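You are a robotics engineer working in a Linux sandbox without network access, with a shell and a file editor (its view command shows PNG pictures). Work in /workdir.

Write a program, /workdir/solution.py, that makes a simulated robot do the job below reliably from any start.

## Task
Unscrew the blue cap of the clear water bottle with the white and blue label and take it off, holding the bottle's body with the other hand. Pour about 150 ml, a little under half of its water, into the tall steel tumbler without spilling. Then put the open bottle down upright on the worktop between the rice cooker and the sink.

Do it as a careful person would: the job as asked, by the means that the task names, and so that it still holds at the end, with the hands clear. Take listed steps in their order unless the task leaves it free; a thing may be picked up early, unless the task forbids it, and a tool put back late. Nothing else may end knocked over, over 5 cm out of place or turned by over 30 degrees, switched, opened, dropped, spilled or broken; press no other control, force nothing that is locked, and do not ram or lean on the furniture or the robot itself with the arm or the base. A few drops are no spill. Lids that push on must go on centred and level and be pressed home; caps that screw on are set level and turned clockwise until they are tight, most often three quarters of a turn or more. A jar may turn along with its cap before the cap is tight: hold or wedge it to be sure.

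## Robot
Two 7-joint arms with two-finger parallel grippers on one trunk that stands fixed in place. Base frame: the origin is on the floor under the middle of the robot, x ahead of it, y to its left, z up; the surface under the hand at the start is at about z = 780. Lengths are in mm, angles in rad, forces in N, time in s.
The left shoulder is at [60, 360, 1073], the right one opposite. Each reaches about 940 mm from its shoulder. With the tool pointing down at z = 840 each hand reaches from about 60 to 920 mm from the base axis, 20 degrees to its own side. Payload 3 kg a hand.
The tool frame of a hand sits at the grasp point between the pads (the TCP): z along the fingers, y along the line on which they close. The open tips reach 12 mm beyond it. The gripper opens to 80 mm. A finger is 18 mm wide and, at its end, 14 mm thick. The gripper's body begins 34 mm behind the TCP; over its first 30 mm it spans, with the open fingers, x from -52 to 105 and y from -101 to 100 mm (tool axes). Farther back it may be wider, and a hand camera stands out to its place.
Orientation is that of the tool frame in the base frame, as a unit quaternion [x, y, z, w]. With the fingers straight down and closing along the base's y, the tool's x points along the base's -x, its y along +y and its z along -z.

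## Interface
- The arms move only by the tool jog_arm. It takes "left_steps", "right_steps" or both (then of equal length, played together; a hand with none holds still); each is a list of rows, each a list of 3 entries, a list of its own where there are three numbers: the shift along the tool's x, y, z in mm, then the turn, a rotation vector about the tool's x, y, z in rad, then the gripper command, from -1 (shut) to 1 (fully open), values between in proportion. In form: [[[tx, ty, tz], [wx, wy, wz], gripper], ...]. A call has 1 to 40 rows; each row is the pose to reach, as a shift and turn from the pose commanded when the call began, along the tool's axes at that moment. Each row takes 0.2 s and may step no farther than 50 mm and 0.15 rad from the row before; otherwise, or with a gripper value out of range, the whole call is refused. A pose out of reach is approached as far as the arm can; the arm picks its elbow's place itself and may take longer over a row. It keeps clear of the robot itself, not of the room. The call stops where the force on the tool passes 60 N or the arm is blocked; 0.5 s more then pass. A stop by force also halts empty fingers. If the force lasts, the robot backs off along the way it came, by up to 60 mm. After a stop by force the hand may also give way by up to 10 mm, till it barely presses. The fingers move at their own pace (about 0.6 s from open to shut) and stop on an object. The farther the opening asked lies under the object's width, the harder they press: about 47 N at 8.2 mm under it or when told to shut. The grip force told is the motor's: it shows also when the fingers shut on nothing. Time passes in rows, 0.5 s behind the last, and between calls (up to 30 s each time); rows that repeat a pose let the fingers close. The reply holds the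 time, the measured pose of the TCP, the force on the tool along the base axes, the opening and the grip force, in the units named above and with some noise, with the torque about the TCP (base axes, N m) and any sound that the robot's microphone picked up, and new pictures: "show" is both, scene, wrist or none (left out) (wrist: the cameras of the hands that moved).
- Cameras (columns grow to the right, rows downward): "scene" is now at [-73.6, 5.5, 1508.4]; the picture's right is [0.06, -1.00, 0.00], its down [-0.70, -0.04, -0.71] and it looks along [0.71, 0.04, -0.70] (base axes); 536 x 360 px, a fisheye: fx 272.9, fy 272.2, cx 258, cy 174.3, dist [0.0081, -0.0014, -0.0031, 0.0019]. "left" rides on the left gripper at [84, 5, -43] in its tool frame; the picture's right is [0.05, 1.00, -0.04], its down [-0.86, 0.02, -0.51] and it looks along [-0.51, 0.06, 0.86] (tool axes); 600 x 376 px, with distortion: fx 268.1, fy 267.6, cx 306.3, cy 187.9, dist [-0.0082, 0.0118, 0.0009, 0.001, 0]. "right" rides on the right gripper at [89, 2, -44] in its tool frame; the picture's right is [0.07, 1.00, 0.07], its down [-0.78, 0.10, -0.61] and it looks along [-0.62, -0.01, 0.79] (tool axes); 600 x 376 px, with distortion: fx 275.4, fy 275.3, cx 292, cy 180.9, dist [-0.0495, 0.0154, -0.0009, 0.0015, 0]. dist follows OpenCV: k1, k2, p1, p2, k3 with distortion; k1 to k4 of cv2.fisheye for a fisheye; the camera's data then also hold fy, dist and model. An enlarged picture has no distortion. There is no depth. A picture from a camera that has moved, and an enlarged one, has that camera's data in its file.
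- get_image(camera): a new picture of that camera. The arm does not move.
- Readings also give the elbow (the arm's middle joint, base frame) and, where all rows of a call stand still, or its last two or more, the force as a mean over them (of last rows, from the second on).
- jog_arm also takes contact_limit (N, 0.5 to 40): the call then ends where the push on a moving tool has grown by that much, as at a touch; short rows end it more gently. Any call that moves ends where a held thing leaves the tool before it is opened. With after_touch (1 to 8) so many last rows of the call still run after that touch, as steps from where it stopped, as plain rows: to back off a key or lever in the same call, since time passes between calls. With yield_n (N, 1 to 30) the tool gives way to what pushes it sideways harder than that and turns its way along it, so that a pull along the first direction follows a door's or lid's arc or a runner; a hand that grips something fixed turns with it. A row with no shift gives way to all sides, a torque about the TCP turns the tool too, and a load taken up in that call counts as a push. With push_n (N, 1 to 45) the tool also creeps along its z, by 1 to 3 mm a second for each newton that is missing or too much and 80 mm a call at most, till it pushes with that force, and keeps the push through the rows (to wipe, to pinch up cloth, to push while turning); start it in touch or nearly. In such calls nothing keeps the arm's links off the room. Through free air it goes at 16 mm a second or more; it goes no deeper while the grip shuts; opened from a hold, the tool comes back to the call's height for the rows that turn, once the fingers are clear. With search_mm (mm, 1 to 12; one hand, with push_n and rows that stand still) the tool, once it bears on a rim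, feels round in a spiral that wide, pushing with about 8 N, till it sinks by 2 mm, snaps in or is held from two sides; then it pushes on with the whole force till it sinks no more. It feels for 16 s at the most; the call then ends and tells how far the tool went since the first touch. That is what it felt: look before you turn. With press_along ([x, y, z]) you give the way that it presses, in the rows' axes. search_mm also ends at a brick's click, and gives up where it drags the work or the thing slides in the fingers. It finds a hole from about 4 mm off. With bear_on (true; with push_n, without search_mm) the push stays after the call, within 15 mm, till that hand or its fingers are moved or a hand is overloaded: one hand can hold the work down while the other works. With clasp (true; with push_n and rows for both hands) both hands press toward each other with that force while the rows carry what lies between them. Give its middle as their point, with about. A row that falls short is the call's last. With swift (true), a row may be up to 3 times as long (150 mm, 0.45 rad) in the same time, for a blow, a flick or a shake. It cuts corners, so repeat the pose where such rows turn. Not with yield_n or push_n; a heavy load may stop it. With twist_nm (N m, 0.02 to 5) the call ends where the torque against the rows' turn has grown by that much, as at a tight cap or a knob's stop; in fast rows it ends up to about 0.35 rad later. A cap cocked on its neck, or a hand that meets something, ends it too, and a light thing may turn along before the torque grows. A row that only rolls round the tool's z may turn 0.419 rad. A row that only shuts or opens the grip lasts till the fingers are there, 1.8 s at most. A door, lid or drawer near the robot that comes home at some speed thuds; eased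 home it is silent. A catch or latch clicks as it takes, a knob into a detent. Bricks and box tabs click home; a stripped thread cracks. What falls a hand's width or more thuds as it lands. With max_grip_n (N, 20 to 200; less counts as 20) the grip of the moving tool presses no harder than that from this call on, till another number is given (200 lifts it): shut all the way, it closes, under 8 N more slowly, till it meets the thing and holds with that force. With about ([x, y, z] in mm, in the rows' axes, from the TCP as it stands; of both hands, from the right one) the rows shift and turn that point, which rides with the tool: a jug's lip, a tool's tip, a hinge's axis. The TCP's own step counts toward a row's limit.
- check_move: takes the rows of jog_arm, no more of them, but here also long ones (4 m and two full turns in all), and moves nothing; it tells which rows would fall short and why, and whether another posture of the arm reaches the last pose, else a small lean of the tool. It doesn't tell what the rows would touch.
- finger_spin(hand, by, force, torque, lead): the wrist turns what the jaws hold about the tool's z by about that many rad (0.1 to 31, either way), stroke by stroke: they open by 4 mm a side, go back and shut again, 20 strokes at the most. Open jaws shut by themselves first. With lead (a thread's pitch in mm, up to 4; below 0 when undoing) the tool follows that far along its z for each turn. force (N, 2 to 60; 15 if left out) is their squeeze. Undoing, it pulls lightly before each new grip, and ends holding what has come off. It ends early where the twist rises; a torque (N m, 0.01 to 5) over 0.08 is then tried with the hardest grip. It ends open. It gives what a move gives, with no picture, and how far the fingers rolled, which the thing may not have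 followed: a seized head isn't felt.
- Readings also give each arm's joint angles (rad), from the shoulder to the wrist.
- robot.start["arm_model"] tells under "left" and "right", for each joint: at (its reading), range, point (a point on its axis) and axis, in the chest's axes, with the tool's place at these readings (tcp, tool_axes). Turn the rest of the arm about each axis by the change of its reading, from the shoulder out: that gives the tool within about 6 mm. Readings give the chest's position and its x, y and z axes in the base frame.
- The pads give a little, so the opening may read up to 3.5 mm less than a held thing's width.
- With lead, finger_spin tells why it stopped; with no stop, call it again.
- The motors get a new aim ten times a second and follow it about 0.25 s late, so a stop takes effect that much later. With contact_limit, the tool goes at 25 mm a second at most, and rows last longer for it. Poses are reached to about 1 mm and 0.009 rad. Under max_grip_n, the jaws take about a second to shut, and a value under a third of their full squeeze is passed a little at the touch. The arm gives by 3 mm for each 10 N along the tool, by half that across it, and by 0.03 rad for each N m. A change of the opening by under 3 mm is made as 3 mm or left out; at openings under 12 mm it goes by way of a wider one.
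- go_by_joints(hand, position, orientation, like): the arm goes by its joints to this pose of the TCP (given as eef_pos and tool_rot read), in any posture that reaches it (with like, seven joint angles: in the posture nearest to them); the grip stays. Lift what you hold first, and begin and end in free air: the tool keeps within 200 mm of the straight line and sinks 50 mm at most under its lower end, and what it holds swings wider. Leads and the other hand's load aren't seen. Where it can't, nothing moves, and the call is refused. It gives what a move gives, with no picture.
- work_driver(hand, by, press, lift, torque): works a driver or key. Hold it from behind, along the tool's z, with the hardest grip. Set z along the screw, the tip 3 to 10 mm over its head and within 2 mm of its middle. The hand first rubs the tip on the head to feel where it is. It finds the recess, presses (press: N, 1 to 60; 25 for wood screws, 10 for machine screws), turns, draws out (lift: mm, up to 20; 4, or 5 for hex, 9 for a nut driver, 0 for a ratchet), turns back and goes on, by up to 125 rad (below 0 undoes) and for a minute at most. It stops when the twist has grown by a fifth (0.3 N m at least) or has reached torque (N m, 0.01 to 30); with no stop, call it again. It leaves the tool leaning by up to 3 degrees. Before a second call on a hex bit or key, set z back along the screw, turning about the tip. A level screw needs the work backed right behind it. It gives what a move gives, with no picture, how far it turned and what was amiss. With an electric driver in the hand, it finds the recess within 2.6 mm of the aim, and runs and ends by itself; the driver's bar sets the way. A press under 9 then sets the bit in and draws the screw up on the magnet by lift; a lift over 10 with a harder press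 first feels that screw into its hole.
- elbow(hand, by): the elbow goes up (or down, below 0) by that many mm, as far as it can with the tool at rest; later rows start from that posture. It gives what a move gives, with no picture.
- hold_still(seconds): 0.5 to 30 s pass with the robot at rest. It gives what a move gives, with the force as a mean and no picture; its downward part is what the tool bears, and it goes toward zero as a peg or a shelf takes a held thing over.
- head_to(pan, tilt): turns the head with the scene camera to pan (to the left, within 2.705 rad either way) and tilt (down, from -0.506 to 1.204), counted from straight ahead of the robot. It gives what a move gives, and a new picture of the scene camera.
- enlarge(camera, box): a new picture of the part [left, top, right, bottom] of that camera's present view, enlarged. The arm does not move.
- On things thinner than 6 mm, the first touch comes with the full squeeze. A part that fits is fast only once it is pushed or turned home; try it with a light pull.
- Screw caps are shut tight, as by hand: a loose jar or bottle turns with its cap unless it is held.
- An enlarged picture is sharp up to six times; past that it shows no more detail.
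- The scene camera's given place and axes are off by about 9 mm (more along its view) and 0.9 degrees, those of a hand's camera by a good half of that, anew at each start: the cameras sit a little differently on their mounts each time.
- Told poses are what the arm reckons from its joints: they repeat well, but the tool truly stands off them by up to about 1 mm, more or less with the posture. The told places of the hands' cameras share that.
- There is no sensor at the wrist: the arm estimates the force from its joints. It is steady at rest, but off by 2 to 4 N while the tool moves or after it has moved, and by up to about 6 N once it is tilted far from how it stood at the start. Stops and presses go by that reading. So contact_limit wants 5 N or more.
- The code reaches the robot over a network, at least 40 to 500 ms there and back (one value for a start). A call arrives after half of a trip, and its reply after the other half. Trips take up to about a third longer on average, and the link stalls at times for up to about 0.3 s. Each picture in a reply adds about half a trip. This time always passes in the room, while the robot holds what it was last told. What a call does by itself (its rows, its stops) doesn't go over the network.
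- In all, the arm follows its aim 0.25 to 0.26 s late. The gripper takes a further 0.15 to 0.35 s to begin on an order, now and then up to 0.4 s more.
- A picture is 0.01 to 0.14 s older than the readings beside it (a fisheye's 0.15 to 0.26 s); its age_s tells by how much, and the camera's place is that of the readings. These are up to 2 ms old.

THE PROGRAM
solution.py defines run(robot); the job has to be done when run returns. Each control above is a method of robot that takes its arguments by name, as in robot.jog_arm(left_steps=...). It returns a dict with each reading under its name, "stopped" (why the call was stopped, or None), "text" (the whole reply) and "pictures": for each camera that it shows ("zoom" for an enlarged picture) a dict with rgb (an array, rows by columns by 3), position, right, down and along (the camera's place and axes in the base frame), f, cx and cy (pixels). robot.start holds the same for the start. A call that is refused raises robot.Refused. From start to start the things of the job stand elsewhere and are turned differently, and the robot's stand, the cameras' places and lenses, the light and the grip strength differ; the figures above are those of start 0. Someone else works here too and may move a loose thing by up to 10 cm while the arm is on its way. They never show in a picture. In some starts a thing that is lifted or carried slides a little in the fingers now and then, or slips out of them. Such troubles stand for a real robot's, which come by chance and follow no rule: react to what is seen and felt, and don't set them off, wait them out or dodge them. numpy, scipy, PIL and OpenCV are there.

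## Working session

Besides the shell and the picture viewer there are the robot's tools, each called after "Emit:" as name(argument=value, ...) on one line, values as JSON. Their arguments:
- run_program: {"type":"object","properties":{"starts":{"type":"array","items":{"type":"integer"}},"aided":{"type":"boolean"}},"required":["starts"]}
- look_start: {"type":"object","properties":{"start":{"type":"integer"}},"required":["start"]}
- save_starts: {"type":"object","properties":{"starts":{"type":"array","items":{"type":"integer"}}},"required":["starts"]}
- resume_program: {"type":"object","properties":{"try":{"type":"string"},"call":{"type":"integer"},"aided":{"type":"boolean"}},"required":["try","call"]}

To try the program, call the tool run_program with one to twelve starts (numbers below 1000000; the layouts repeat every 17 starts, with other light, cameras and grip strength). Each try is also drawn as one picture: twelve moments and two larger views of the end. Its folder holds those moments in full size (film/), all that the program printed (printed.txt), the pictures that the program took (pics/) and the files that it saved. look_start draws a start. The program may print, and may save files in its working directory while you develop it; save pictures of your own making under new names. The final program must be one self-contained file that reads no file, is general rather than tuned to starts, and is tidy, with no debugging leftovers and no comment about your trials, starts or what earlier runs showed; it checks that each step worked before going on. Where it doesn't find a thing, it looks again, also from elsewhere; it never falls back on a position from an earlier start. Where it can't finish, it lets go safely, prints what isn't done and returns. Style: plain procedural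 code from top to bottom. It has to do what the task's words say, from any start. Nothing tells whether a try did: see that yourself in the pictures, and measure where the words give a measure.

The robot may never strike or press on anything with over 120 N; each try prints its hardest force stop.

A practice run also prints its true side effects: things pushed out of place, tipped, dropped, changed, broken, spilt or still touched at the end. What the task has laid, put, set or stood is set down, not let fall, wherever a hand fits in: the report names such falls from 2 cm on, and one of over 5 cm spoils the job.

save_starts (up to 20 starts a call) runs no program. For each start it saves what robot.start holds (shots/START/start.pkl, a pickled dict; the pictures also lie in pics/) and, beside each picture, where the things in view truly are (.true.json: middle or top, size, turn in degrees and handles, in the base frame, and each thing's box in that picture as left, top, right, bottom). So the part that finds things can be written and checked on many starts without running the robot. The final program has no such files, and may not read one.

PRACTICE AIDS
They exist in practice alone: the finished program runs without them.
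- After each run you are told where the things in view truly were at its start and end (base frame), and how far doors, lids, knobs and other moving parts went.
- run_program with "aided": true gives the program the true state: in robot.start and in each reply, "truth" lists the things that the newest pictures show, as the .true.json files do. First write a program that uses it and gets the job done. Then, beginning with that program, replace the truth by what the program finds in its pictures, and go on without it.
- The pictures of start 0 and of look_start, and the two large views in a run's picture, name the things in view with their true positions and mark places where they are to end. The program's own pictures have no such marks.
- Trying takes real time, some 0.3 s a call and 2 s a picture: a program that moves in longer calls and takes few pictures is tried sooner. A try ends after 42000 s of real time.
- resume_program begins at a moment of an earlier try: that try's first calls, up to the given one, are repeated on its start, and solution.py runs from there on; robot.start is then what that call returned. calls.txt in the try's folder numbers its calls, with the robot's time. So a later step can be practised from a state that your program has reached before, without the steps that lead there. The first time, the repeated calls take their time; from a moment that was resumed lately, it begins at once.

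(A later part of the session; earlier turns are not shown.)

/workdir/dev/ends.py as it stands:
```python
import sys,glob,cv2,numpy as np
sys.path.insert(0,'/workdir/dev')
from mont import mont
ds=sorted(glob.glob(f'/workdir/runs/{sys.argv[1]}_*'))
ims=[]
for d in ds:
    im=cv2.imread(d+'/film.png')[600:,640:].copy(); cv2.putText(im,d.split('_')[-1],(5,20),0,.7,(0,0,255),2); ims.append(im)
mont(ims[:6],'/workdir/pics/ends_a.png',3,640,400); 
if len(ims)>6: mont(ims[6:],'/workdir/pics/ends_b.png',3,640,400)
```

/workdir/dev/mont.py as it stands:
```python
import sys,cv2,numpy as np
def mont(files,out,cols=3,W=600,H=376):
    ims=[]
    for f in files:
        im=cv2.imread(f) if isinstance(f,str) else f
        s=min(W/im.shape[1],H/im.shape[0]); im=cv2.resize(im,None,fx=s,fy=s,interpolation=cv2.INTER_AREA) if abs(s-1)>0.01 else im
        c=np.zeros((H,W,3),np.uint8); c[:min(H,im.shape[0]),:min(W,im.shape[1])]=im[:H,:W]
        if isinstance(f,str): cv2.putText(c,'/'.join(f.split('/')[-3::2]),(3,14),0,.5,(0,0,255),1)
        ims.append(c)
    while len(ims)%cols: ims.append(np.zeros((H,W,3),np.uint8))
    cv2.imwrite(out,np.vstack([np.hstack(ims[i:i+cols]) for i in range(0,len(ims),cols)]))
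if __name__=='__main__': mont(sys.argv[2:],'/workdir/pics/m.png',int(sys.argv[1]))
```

Emit:
run_program(starts=[522,523,524,525,526,527,528,529,530,531,532,533])

```text
start 522: the program ran to its end; ended at 142 s after 110 calls; force stops 0; side effects: none; picture: runs/049_start522/film.png
truly, at the start (base frame, mm): water bottle middle [707.0, 43.0, 889.0], turned -2.0 degrees; steel tumbler middle [836.0, 317.0, 881.0], turned 162.0 degrees; back worktop top [700.0, 347.0, 786.0], turned -83.0 degrees; water bottle cap middle [707.0, 43.0, 989.0], turned -2.0 degrees
truly, at the end (base frame, mm): water bottle middle [655.0, 365.0, 889.0], turned 20.0 degrees; steel tumbler middle [836.0, 317.0, 881.0], turned 162.0 degrees; back worktop top [700.0, 347.0, 786.0], turned -83.0 degrees; water bottle cap middle [697.0, -5.0, 793.0], turned -126.0 degrees
truly, parts that move: rice cooker cook lever slides from 0 (shut) to 16 (open) mm: -0 at the start, -0 to -0 on the way, -0 at the end; sink cupboard left door turns from 0 (shut) to 100 (open) degrees: 0 at the start, 0 to 0 on the way, 0 at the end
Done: poured about 162 ml.

start 523: the program ran to its end; ended at 139 s after 111 calls; force stops 0; side effects: none; picture: runs/049_start523/film.png
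truly, at the start (base frame, mm): water bottle middle [705.0, -72.0, 881.0], turned 178.0 degrees; steel tumbler middle [919.0, 59.0, 872.0], turned 28.0 degrees; back worktop top [774.0, 232.0, 777.0], turned -94.0 degrees; water bottle cap middle [705.0, -72.0, 981.0], turned 178.0 degrees
truly, at the end (base frame, mm): water bottle middle [736.0, 263.0, 881.0], turned -166.0 degrees; steel tumbler middle [919.0, 59.0, 872.0], turned 28.0 degrees; back worktop top [774.0, 232.0, 777.0], turned -94.0 degrees; water bottle cap middle [712.0, -97.0, 785.0], turned 47.0 degrees
truly, parts that move: rice cooker cook lever slides from 0 (shut) to 16 (open) mm: -0 at the start, -0 to -0 on the way, -0 at the end; sink cupboard left door turns from 0 (shut) to 100 (open) degrees: 0 at the start, 0 to 0 on the way, 0 at the end
Done: poured about 149 ml.

start 524: the program ran to its end; ended at 187 s after 111 calls; force stops 0; side effects: none; picture: runs/049_start524/film.png
truly, at the start (base frame, mm): water bottle middle [626.0, 9.0, 879.0], turned -99.0 degrees; steel tumbler middle [830.0, 145.0, 870.0], turned -110.0 degrees; back worktop top [687.0, 299.0, 775.0], turned -85.0 degrees; water bottle cap middle [626.0, 9.0, 979.0], turned -99.0 degrees
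truly, at the end (base frame, mm): water bottle middle [644.0, 315.0, 879.0], turned -79.0 degrees; steel tumbler middle [830.0, 145.0, 870.0], turned -110.0 degrees; back worktop top [687.0, 299.0, 775.0], turned -85.0 degrees; water bottle cap middle [683.0, -52.0, 783.0], turned 128.0 degrees
truly, parts that move: rice cooker cook lever slides from 0 (shut) to 16 (open) mm: -0 at the start, -0 to -0 on the way, -0 at the end; sink cupboard left door turns from 0 (shut) to 100 (open) degrees: 0 at the start, 0 to 0 on the way, 0 at the end
Done: poured about 150 ml.

start 525: the program ran to its end; ended at 141 s after 110 calls; force stops 0; side effects: none; picture: runs/049_start525/film.png
truly, at the start (base frame, mm): water bottle middle [737.0, -71.0, 876.0], turned 12.0 degrees; steel tumbler middle [874.0, 143.0, 868.0], turned -20.0 degrees; back worktop top [748.0, 216.0, 773.0], turned -95.0 degrees; water bottle cap middle [737.0, -71.0, 976.0], turned 12.0 degrees
truly, at the end (base frame, mm): water bottle middle [705.0, 230.0, 876.0], turned 33.0 degrees; steel tumbler middle [874.0, 143.0, 868.0], turned -20.0 degrees; back worktop top [748.0, 216.0, 773.0], turned -95.0 degrees; water bottle cap middle [679.0, -100.0, 780.0], turned -112.0 degrees
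truly, parts that move: rice cooker cook lever slides from 0 (shut) to 16 (open) mm: -0 at the start, -0 to -0 on the way, -0 at the end; sink cupboard left door turns from 0 (shut) to 100 (open) degrees: 0 at the start, 0 to 0 on the way, 0 at the end
Done: poured about 149 ml.

start 526: the program ran to its end; ended at 180 s after 110 calls; force stops 0; side effects: none; picture: runs/049_start526/film.png
truly, at the start (base frame, mm): water bottle middle [693.0, -85.0, 880.0], turned -155.0 degrees; steel tumbler middle [972.0, 137.0, 871.0], turned 13.0 degrees; back worktop top [740.0, 214.0, 776.0], turned -92.0 degrees; water bottle cap middle [693.0, -85.0, 979.0], turned -155.0 degrees
truly, at the end (base frame, mm): water bottle middle [705.0, 228.0, 880.0], turned -142.0 degrees; steel tumbler middle [972.0, 137.0, 871.0], turned 13.0 degrees; back worktop top [740.0, 214.0, 776.0], turned -92.0 degrees; water bottle cap middle [700.0, -110.0, 784.0], turned 73.0 degrees
truly, parts that move: rice cooker cook lever slides from 0 (shut) to 16 (open) mm: -0 at the start, -0 to -0 on the way, -0 at the end; sink cupboard left door turns from 0 (shut) to 100 (open) degrees: 0 at the start, 0 to 0 on the way, 0 at the end
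Done: poured about 161 ml.

start 527: the program ran to its end; ended at 161 s after 118 calls; force stops 0; side effects: none; picture: runs/049_start527/film.png
truly, at the start (base frame, mm): water bottle middle [740.0, -110.0, 884.0], turned -170.0 degrees; steel tumbler middle [877.0, -27.0, 875.0], turned 21.0 degrees; back worktop top [777.0, 165.0, 780.0], turned -97.0 degrees; water bottle cap middle [740.0, -110.0, 984.0], turned -170.0 degrees
truly, at the end (base frame, mm): water bottle middle [770.0, 86.0, 884.0], turned -149.0 degrees; steel tumbler middle [877.0, -27.0, 875.0], turned 21.0 degrees; back worktop top [777.0, 165.0, 780.0], turned -97.0 degrees; water bottle cap middle [741.0, 171.0, 788.0], turned 165.0 degrees; rice cooker cook lever middle [914.0, 550.0, 879.0], slid to -0.0 (shut 0.0, open 16.0); rice cooker lid middle [863.0, 709.0, 999.0], turned to -0.0 degrees (shut 0.0, open 95.0)
truly, parts that move: rice cooker cook lever slides from 0 (shut) to 16 (open) mm: -0 at the start, -0 to -0 on the way, -0 at the end; corner cupboard door turns from 0 (shut) to 100 (open) degrees: 0 at the start, 0 to 0 on the way, 0 at the end; rice cooker lid turns from 0 (shut) to 95 (open) degrees: -0 at the start, -0 to -0 on the way, -0 at the end
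Done: poured about 158 ml.

start 528: the program ran to its end; ended at 176 s after 122 calls; force stops 0; side effects: none; picture: runs/049_start528/film.png
truly, at the start (base frame, mm): water bottle middle [530.0, 468.0, 878.0], turned 75.0 degrees; steel tumbler middle [612.0, 816.0, 869.0], turned 159.0 degrees; back worktop top [348.0, 723.0, 774.0], turned -46.0 degrees; water bottle cap middle [530.0, 468.0, 978.0], turned 75.0 degrees
truly, at the end (base frame, mm): water bottle middle [344.0, 730.0, 878.0], turned 124.0 degrees; steel tumbler middle [612.0, 816.0, 869.0], turned 159.0 degrees; back worktop top [348.0, 723.0, 774.0], turned -46.0 degrees; water bottle cap middle [647.0, 233.0, 782.0], turned -106.0 degrees
truly, parts that move: rice cooker cook lever slides from 0 (shut) to 16 (open) mm: -0 at the start, -0 to -0 on the way, -0 at the end; sink cupboard right door turns from 0 (shut) to 100 (open) degrees: 0 at the start, 0 to 0 on the way, 0 at the end
Done: poured about 155 ml.

start 529: the program ran to its end; ended at 168 s after 112 calls; force stops 0; side effects: none; picture: runs/049_start529/film.png
truly, at the start (base frame, mm): water bottle middle [700.0, -249.0, 890.0], turned 65.0 degrees; steel tumbler middle [925.0, -148.0, 881.0], turned -35.0 degrees; back worktop top [893.0, -40.0, 786.0], turned -128.0 degrees; water bottle cap middle [700.0, -249.0, 990.0], turned 65.0 degrees
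truly, at the end (base frame, mm): water bottle middle [871.0, -5.0, 890.0], turned 93.0 degrees; steel tumbler middle [925.0, -148.0, 881.0], turned -35.0 degrees; back worktop top [893.0, -40.0, 786.0], turned -128.0 degrees; water bottle cap middle [1061.0, -92.0, 794.0], turned -56.0 degrees
truly, parts that move: rice cooker cook lever slides from 0 (shut) to 16 (open) mm: -0 at the start, -0 to -0 on the way, -0 at the end
Trouble: the cap slipped out of the fingers.
Done: poured about 152 ml.

start 530: the program ran to its end; ended at 247 s after 144 calls; force stops 0; side effects: none; picture: runs/049_start530/film.png
truly, at the start (base frame, mm): water bottle middle [768.0, -89.0, 874.0], turned 34.0 degrees; steel tumbler middle [898.0, 68.0, 865.0], turned 32.0 degrees; back worktop top [803.0, 233.0, 770.0], turned -89.0 degrees; water bottle cap middle [768.0, -89.0, 974.0], turned 34.0 degrees
truly, at the end (base frame, mm): water bottle middle [766.0, 246.0, 874.0], turned 51.0 degrees; steel tumbler middle [898.0, 68.0, 865.0], turned 32.0 degrees; back worktop top [803.0, 233.0, 770.0], turned -89.0 degrees; water bottle cap middle [766.0, -89.0, 778.0], turned -100.0 degrees
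truly, parts that move: rice cooker cook lever slides from 0 (shut) to 16 (open) mm: -0 at the start, -0 to -0 on the way, -0 at the end; sink cupboard left door turns from 0 (shut) to 100 (open) degrees: 0 at the start, 0 to 0 on the way, 0 at the end
Trouble: the bottle slid in the fingers.
Done: poured about 147 ml.

start 531: the program ran to its end; ended at 138 s after 112 calls; force stops 0; side effects: none; picture: runs/049_start531/film.png
truly, at the start (base frame, mm): water bottle middle [692.0, 19.0, 884.0], turned 65.0 degrees; steel tumbler middle [879.0, 114.0, 875.0], turned 23.0 degrees; back worktop top [732.0, 335.0, 780.0], turned -89.0 degrees; water bottle cap middle [692.0, 19.0, 983.0], turned 65.0 degrees
truly, at the end (base frame, mm): water bottle middle [693.0, 359.0, 884.0], turned 84.0 degrees; steel tumbler middle [879.0, 114.0, 875.0], turned 23.0 degrees; back worktop top [732.0, 335.0, 780.0], turned -89.0 degrees; water bottle cap middle [693.0, -26.0, 788.0], turned -72.0 degrees
truly, parts that move: rice cooker cook lever slides from 0 (shut) to 16 (open) mm: -0 at the start, -0 to -0 on the way, -0 at the end; sink cupboard left door turns from 0 (shut) to 100 (open) degrees: 0 at the start, 0 to 0 on the way, 0 at the end
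Done: poured about 151 ml.

start 532: the program ran to its end; ended at 145 s after 111 calls; force stops 0; side effects: none; picture: runs/049_start532/film.png
truly, at the start (base frame, mm): water bottle middle [693.0, -13.0, 889.0], turned 149.0 degrees; steel tumbler middle [916.0, 128.0, 880.0], turned -145.0 degrees; back worktop top [741.0, 254.0, 785.0], turned -94.0 degrees; water bottle cap middle [693.0, -13.0, 988.0], turned 149.0 degrees
truly, at the end (base frame, mm): water bottle middle [704.0, 280.0, 889.0], turned 162.0 degrees; steel tumbler middle [916.0, 128.0, 880.0], turned -145.0 degrees; back worktop top [741.0, 254.0, 785.0], turned -94.0 degrees; water bottle cap middle [675.0, -90.0, 793.0], turned 15.0 degrees
truly, parts that move: rice cooker cook lever slides from 0 (shut) to 16 (open) mm: -0 at the start, -0 to -0 on the way, -0 at the end; sink cupboard left door turns from 0 (shut) to 100 (open) degrees: 0 at the start, 0 to 0 on the way, 0 at the end
Done: poured about 150 ml.

start 533: the program ran to its end; ended at 187 s after 153 calls; force stops 0; side effects: none; picture: runs/049_start533/film.png
truly, at the start (base frame, mm): water bottle middle [699.0, 45.0, 886.0], turned -76.0 degrees; steel tumbler middle [961.0, 225.0, 877.0], turned 34.0 degrees; back worktop top [727.0, 339.0, 782.0], turned -86.0 degrees; water bottle cap middle [699.0, 45.0, 986.0], turned -76.0 degrees
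truly, at the end (base frame, mm): water bottle middle [685.0, 359.0, 886.0], turned -71.0 degrees; steel tumbler middle [961.0, 225.0, 877.0], turned 34.0 degrees; back worktop top [727.0, 339.0, 782.0], turned -86.0 degrees; water bottle cap middle [706.0, -4.0, 790.0], turned 158.0 degrees
truly, parts that move: rice cooker cook lever slides from 0 (shut) to 16 (open) mm: -0 at the start, -0 to -0 on the way, -0 at the end; sink cupboard left door turns from 0 (shut) to 100 (open) degrees: 0 at the start, 0 to 0 on the way, 0 at the end
Done: poured about 146 ml.
```

```bash
cd /workdir; cmp solution.py keep/sol_final_049.py && echo same-as-tested; ls runs | tail -3; python3 dev/ends.py 049; python3 dev/amounts2.py 049; python3 dev/amounts.py 049_start533
```

```text
same-as-tested
049_start531
049_start532
049_start533
try                 printed    full fullprg    held    free fwd-rel fwd-pour fwd-grip  hand dz   drop
049_start522          162.0   366.1   362.2   165.3   171.6     4.5     4.0     0.9     1.0     2.9
049_start523          149.0   365.2   364.7   149.4   104.9     2.3     0.3     0.2     0.6     0.8
049_start524          150.0   366.9   361.5   155.4   149.1     5.0     2.0     2.2     0.2     2.0
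049_start525          149.0   366.4   359.8   156.4   164.1     4.3     4.8     0.9    12.7     2.1
049_start526          161.0   365.8   361.2   164.9   158.6     3.4     1.3     1.4     9.4     3.2
049_start527          158.0   366.4   361.7   164.8   161.9     1.9    -0.3     0.5     1.0     0.4
049_start528          155.0   366.7   363.0   158.0   152.3     4.0     1.3     1.3     0.2     1.4
049_start529          152.0   366.6   362.1   156.5   162.9     2.6     1.8     1.6     2.4     1.1
049_start530          147.0   366.1   362.0   151.1   144.7    -0.9     1.6     1.1     0.0     1.5
049_start531          151.0   365.4   359.0   156.8   154.0     2.9     0.9     1.7     0.6     1.2
049_start532          150.0   366.6   364.3   153.0   144.5     3.1     3.3     1.4    -0.1     2.4
049_start533          146.0   365.1   361.0   148.6   145.8     2.5     0.4     1.5     1.2     1.2
mean                  152.5   366.1   361.9   156.7   151.2     3.0     1.8     1.2     2.4     1.7
sd                      5.1     0.6     1.6     5.6    16.2     1.5     1.5     0.5     4.0     0.8
049_start533 L6 Done: poured about 146 ml.
    53 z 856 pt [57.7  1.1  5.7] h None level None ml None
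    55 z 857 pt [56.8  2.1  7.2] h None level None ml None
    71 z 887 pt [56.8  2.1  7.2] h None level None ml None
    75 z 886 pt [43.4  1.9  8. ] h None level None ml None
    95 z 900 pt [43.5  1.8  8.3] h None level None ml None
    98 z 1081 pt [34.9  2.1  7.7] h None level None ml None
   104 z 1081 pt [35.  2.  8.] h None level None ml None
   110 z 878 pt [35.7  3.8  6.9] h None level None ml None
   133 z 858 pt [57.1  1.7  5.3] h None level None ml None
   135 z 858 pt [56.3  1.9  6.6] h None level None ml None
   142 z 887 pt [56.3  2.   6.4] h None level None ml None
   145 z 1069 pt [55.9  1.9  6.6] h None level None ml None
   146 z 1069 pt [55.9  1.9  6.6] h None level None ml None
   160 z 1068 pt [43.6  2.   7. ] h 120.0 level 79.0 ml 216
   166 z 1068 pt [43.6  2.   6.9] h 120.0 level 78.5 ml 215
   171 z 858 pt [44.9  3.3  4.5] h 120.0 level 80.0 ml 219
```

View /workdir/pics/ends_a.png

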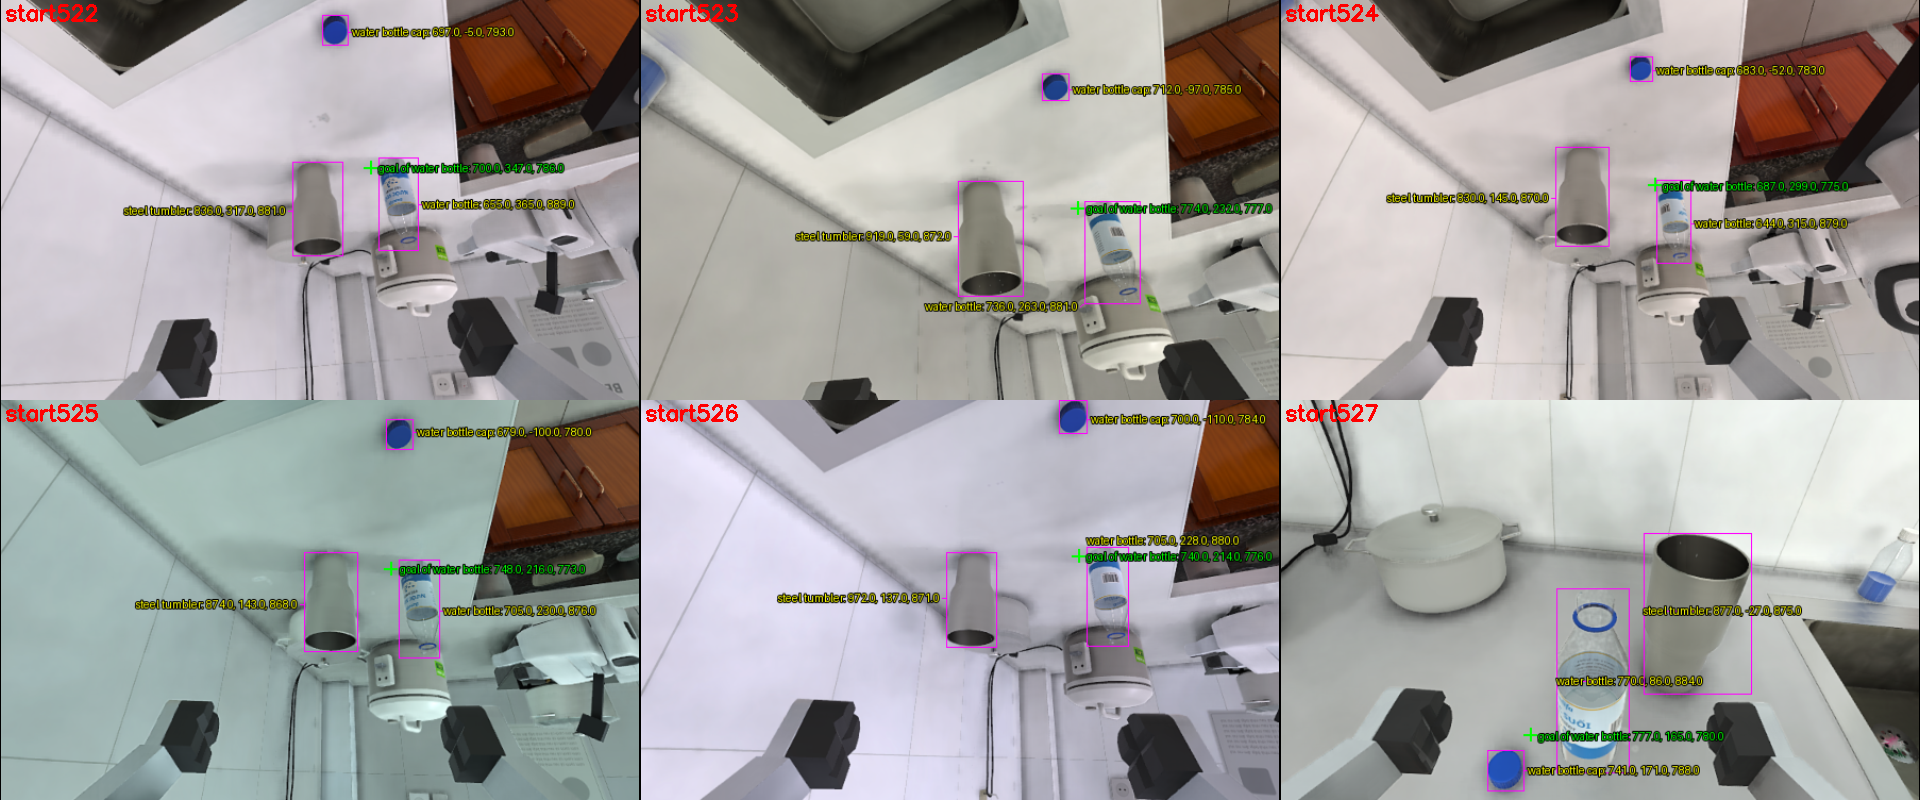

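View /workdir/pics/ends_b.png

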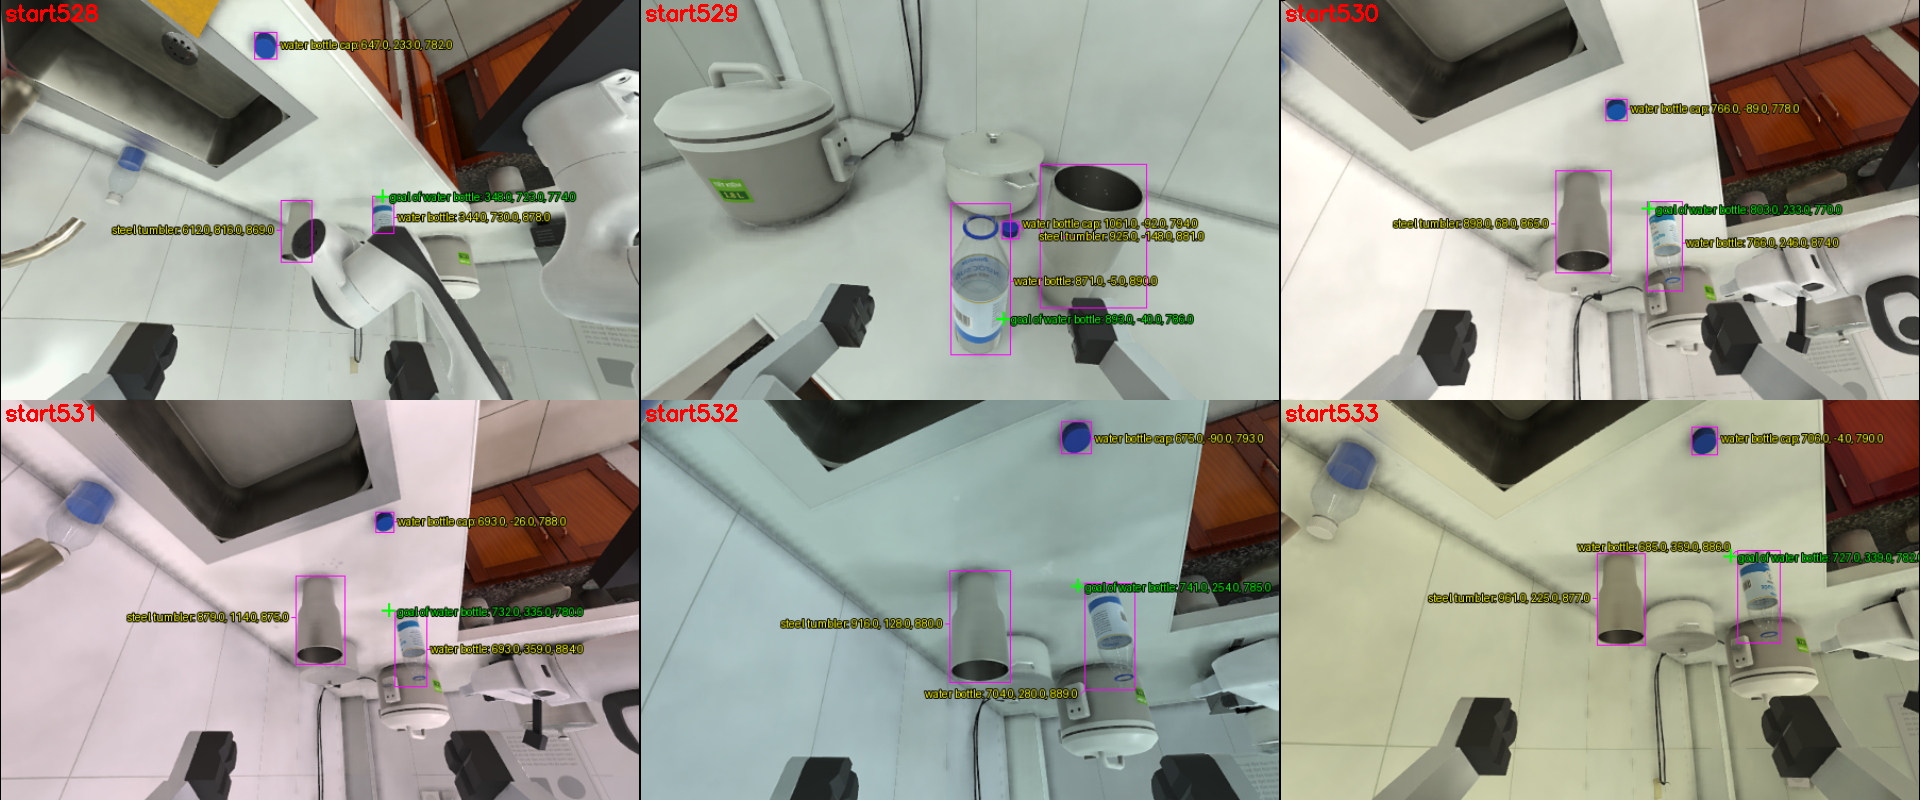

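```bash
cd /workdir && cmp solution.py keep/sol_final_049.py && echo same && wc -l solution.py && cat dev/amounts2.py | head -80 && ls runs/049_start523/pics | tail -30 && cat runs/049_start523/printed.txt | tail -30
```

```text
same
1213 solution.py
import sys,re; sys.path.insert(0,'/workdir/dev')
from amounts import *
def two(d):
    st=int(d.split('start')[-1]); holder='right' if st%17 in (0,2) else 'left'
    P=[load(f) for f in sorted(glob.glob(d+f'/pics/[0-9][0-9][0-9]_{holder}.png'))]
    W=[]
    for p in P:
        if not(-0.7<p['along'][2]<-0.4 and p['n']>45): continue
        R=S.sideways(S.bearing(p['along'])+(0.06 if holder=='left' else 0)); tcp=p['position']-R@[86,3,-43]
        w=S.water_line(p,tcp+R@[-80,0,2.5])
        if w is not None: W.append(dict(n=p['n'],z=w[0][2],fwd=((w[0]-tcp)@R)[2],side=((w[0]-tcp)@R)[1],level=w[2],hand=tcp[2]))
    post=[w for w in W if w['level'] and w['level']<100]
    pre=[w for w in W if w['n']<post[0]['n']]
    l0=W[0]['level'] or W[0]['z']-post[-1]['z']+120
    printed=int(re.findall(r'about (\d+)',open(d+'/printed.txt').read())[0])
    c=S.content
    return d.split('/')[-1],printed,c(l0),printed+c(post[-2]['level']),c(l0)-c(post[0]['level']),c(l0)-c(post[-1]['level']),post[-2]['fwd']-post[-1]['fwd'],post[0]['fwd']-pre[-1]['fwd'],W[1]['fwd']-W[0]['fwd'],post[-1]['hand']-W[0]['hand'],post[-1]['z']-post[-1]['hand']-post[-2]['z']+post[-2]['hand']
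if __name__=='__main__':
    from multiprocessing import Pool
    ds=[d for r in sys.argv[1:] for d in sorted(glob.glob(f'/workdir/runs/{r}*'))]
    with Pool(4) as pl: R=pl.map(two,ds)
    print('%-18s'%'try',' printed    full fullprg    held    free fwd-rel fwd-pour fwd-grip  hand dz   drop')
    for r in R: print('%-18s'%r[0],''.join('%8.1f'%v for v in r[1:]))
    A=np.array([r[1:] for r in R]); print('%-18s'%'mean',''.join('%8.1f'%v for v in A.mean(0))); print('%-18s'%'sd',''.join('%8.1f'%v for v in A.std(0)))
093_left.json
093_left.png
097_left.json
097_left.png
098_left.json
098_left.png
099_zoom.json
099_zoom.png
100_right.json
100_right.png
101_zoom.json
101_zoom.png
104_right.json
104_right.png
105_zoom.json
105_zoom.png
113_left.json
113_left.png
114_right.json
114_right.png
115_zoom.json
115_zoom.png
118_left.json
118_left.png
124_left.json
124_left.png
127_left.json
127_left.png
128_zoom.json
128_zoom.png
Done: poured about 149 ml.
```

```bash
cd /workdir && cat dev/amounts.py | head -50; cat runs/049_start523/calls.txt | tail -40 | cut -c1-200; python3 dev/mont.py 2 runs/049_start523/pics/098_left.png runs/049_start523/pics/113_left.png runs/049_start523/pics/118_left.png runs/049_start523/pics/124_left.png runs/049_start523/pics/127_left.png runs/049_start523/pics/128_zoom.png
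```

```text
import sys,glob,json,cv2,numpy as np,importlib.util
np.set_printoptions(precision=1,suppress=True,linewidth=200)
sp=importlib.util.spec_from_file_location('S','/workdir/keep/sol_final_040.py'); S=importlib.util.module_from_spec(sp); sp.loader.exec_module(S)
def load(f):
    p=json.load(open(f[:-4]+'.json')); p={k:(np.array(v) if isinstance(v,list) else v) for k,v in p.items()}; p['rgb']=cv2.imread(f)[...,::-1]; p['n']=int(f.split('/')[-1][:3]); p['cam']=f.split('_')[-1][:-4]; return p
def one(d):
    st=int(d.split('start')[-1]); holder='right' if st%17 in (0,2) else 'left'
    P=[load(f) for f in sorted(glob.glob(d+f'/pics/[0-9][0-9][0-9]_{holder}.png'))]
    out=[d.split('/')[-1]+' L%d '%(st%17)+open(d+'/printed.txt').read().strip().replace('\n',' | ')]
    for p in P:
        if not(-0.7<p['along'][2]<-0.4 and p['n']>45): continue
        h=S.bearing(p['along'])+(0.06 if holder=='left' else 0)
        R=S.sideways(h); tcp=p['position']-R@[86,3,-43]
        foot=tcp+R@[-80,0,2.5]
        w=S.water_line(p,foot)
        if w is None: continue
        out.append('   %3d z %.0f pt %s h %s level %s ml %s'%(p['n'],tcp[2],(w[0]-tcp)@R,w[1],w[2],None if w[2] is None else round(S.content(w[2]))))
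    return '\n'.join(out)
if __name__=='__main__':
    from multiprocessing import Pool
    ds=[d for r in sys.argv[1:] for d in sorted(glob.glob(f'/workdir/runs/{r}*'))]
    with Pool(4) as pl: print('\n'.join(pl.map(one,ds)))
72 85.9 s jog_arm
73 85.9 s get_image
74 86.9 s jog_arm
75 87.0 s get_image
76 88.6 s jog_arm
77 90.8 s jog_arm
78 90.8 s get_image
79 91.0 s enlarge
80 92.2 s jog_arm
81 93.8 s hold_still
82 93.8 s get_image
83 97.2 s jog_arm
84 98.8 s hold_still
85 98.8 s get_image
86 99.3 s get_image
87 99.4 s enlarge
88 99.5 s get_image
89 99.7 s enlarge
90 102.4 s jog_arm
91 102.5 s get_image
92 102.6 s enlarge
93 104.3 s jog_arm
94 112.6 s jog_arm
95 114.7 s hold_still
96 118.1 s jog_arm
97 119.6 s hold_still
98 119.7 s get_image
99 120.2 s get_image
100 120.4 s enlarge
101 122.4 s jog_arm
102 123.9 s hold_still
103 124.0 s get_image
104 126.9 s jog_arm
105 130.4 s jog_arm
106 134.8 s jog_arm
107 134.8 s get_image
108 137.2 s jog_arm
109 138.9 s jog_arm
110 139.0 s get_image
111 139.1 s enlarge
```

View /workdir/pics/m.png

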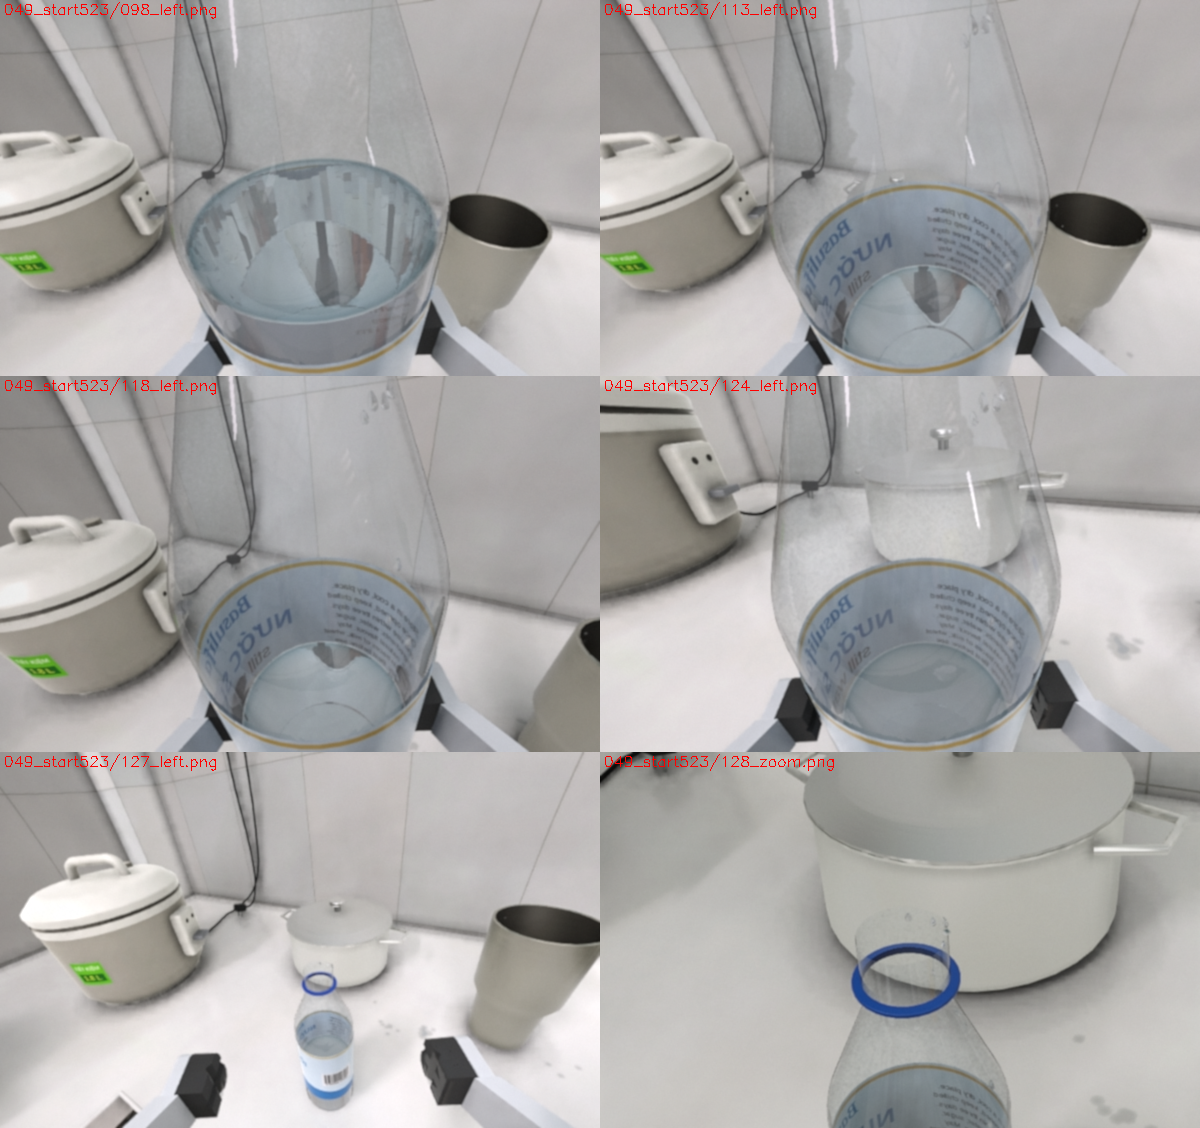

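```bash
cd /workdir && python3 dev/amounts.py 049_start523; grep -n "water_line" solution.py; sed -n '/^def water_line/,/^def /p' solution.py
```

```text
049_start523 L13 Done: poured about 149 ml.
    53 z 860 pt [49.2  6.6  8.5] h None level None ml None
    55 z 860 pt [48.4  6.4  8.7] h None level None ml None
    71 z 890 pt [48.4  6.3  8.7] h None level None ml None
    75 z 891 pt [48.6  6.4  8.8] h None level None ml None
    93 z 890 pt [48.7  6.4  9.2] h None level None ml None
    97 z 1071 pt [48.7  6.4  8.9] h None level None ml None
    98 z 1071 pt [48.6  6.4  8.9] h None level None ml None
   113 z 1071 pt [35.9  6.5  9.2] h 120.0 level 78.75 ml 216
   118 z 1071 pt [36.2  6.6  9.6] h 120.0 level 78.75 ml 216
   124 z 861 pt [37.   7.7  7.3] h 120.0 level 94.5 ml 260
314:def water_line(pic, foot):
785:    before = water_line(picture(job, hand), foot)
789:    seen = water_line(picture(job, hand), foot)
808:        seen = water_line(picture(job, job.holder), place + axes @ (job.foot + job.squint))
869:    seen = water_line(picture(job, job.holder), at_height(place + axes @ job.squint, worktop_height(job)))
def water_line(pic, foot):
    """From the holder's camera: a point on the bottle's axis, its height in the bottle and the water's.

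    The point is the middle of the label's orange line or, where water covers that, of the water's
    surface; then the heights are None. Gives None if no bottle stands near that foot.
    """
    shade = shades(pic)

    def step(hue, centres, radius, one, other, span):
        return np.nan_to_num(round_circles(pic, shade[hue], centres, radius, one, span)
                             - round_circles(pic, shade[hue], centres, radius, other, span))

    def orange(centres):
        return np.minimum(*[step("blue", centres, BODY_R, out, 0, 104) for out in (-1.5, 1.5)]).mean(1)

    def surface(centres):
        return np.clip(step("wood", centres, WATER_R, 0.7, -0.7, 176), -0.03, 0.06).mean(1)

    shifts = np.arange(-14, 15, 1.75)
    line, line_score = best_centre(orange, foot + grid(shifts, shifts, ORANGE_LINE + np.arange(-25, 9, 1.25)))
    water, water_score = best_centre(surface, foot + grid(shifts, shifts, np.arange(100, 146, 1.5)))
    if line_score < 0.04:
        return (water, None, None) if water_score > 0.018 else None
    depths = np.arange(3, 85, 0.25)
    shine = np.median(step("light", line - depths[:, None] * UP, WATER_R, -0.5, 0.5, 88), axis=1)
    return line, ORANGE_LINE, ORANGE_LINE - depths[shine.argmax()]


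def volume(tilt, head):
```

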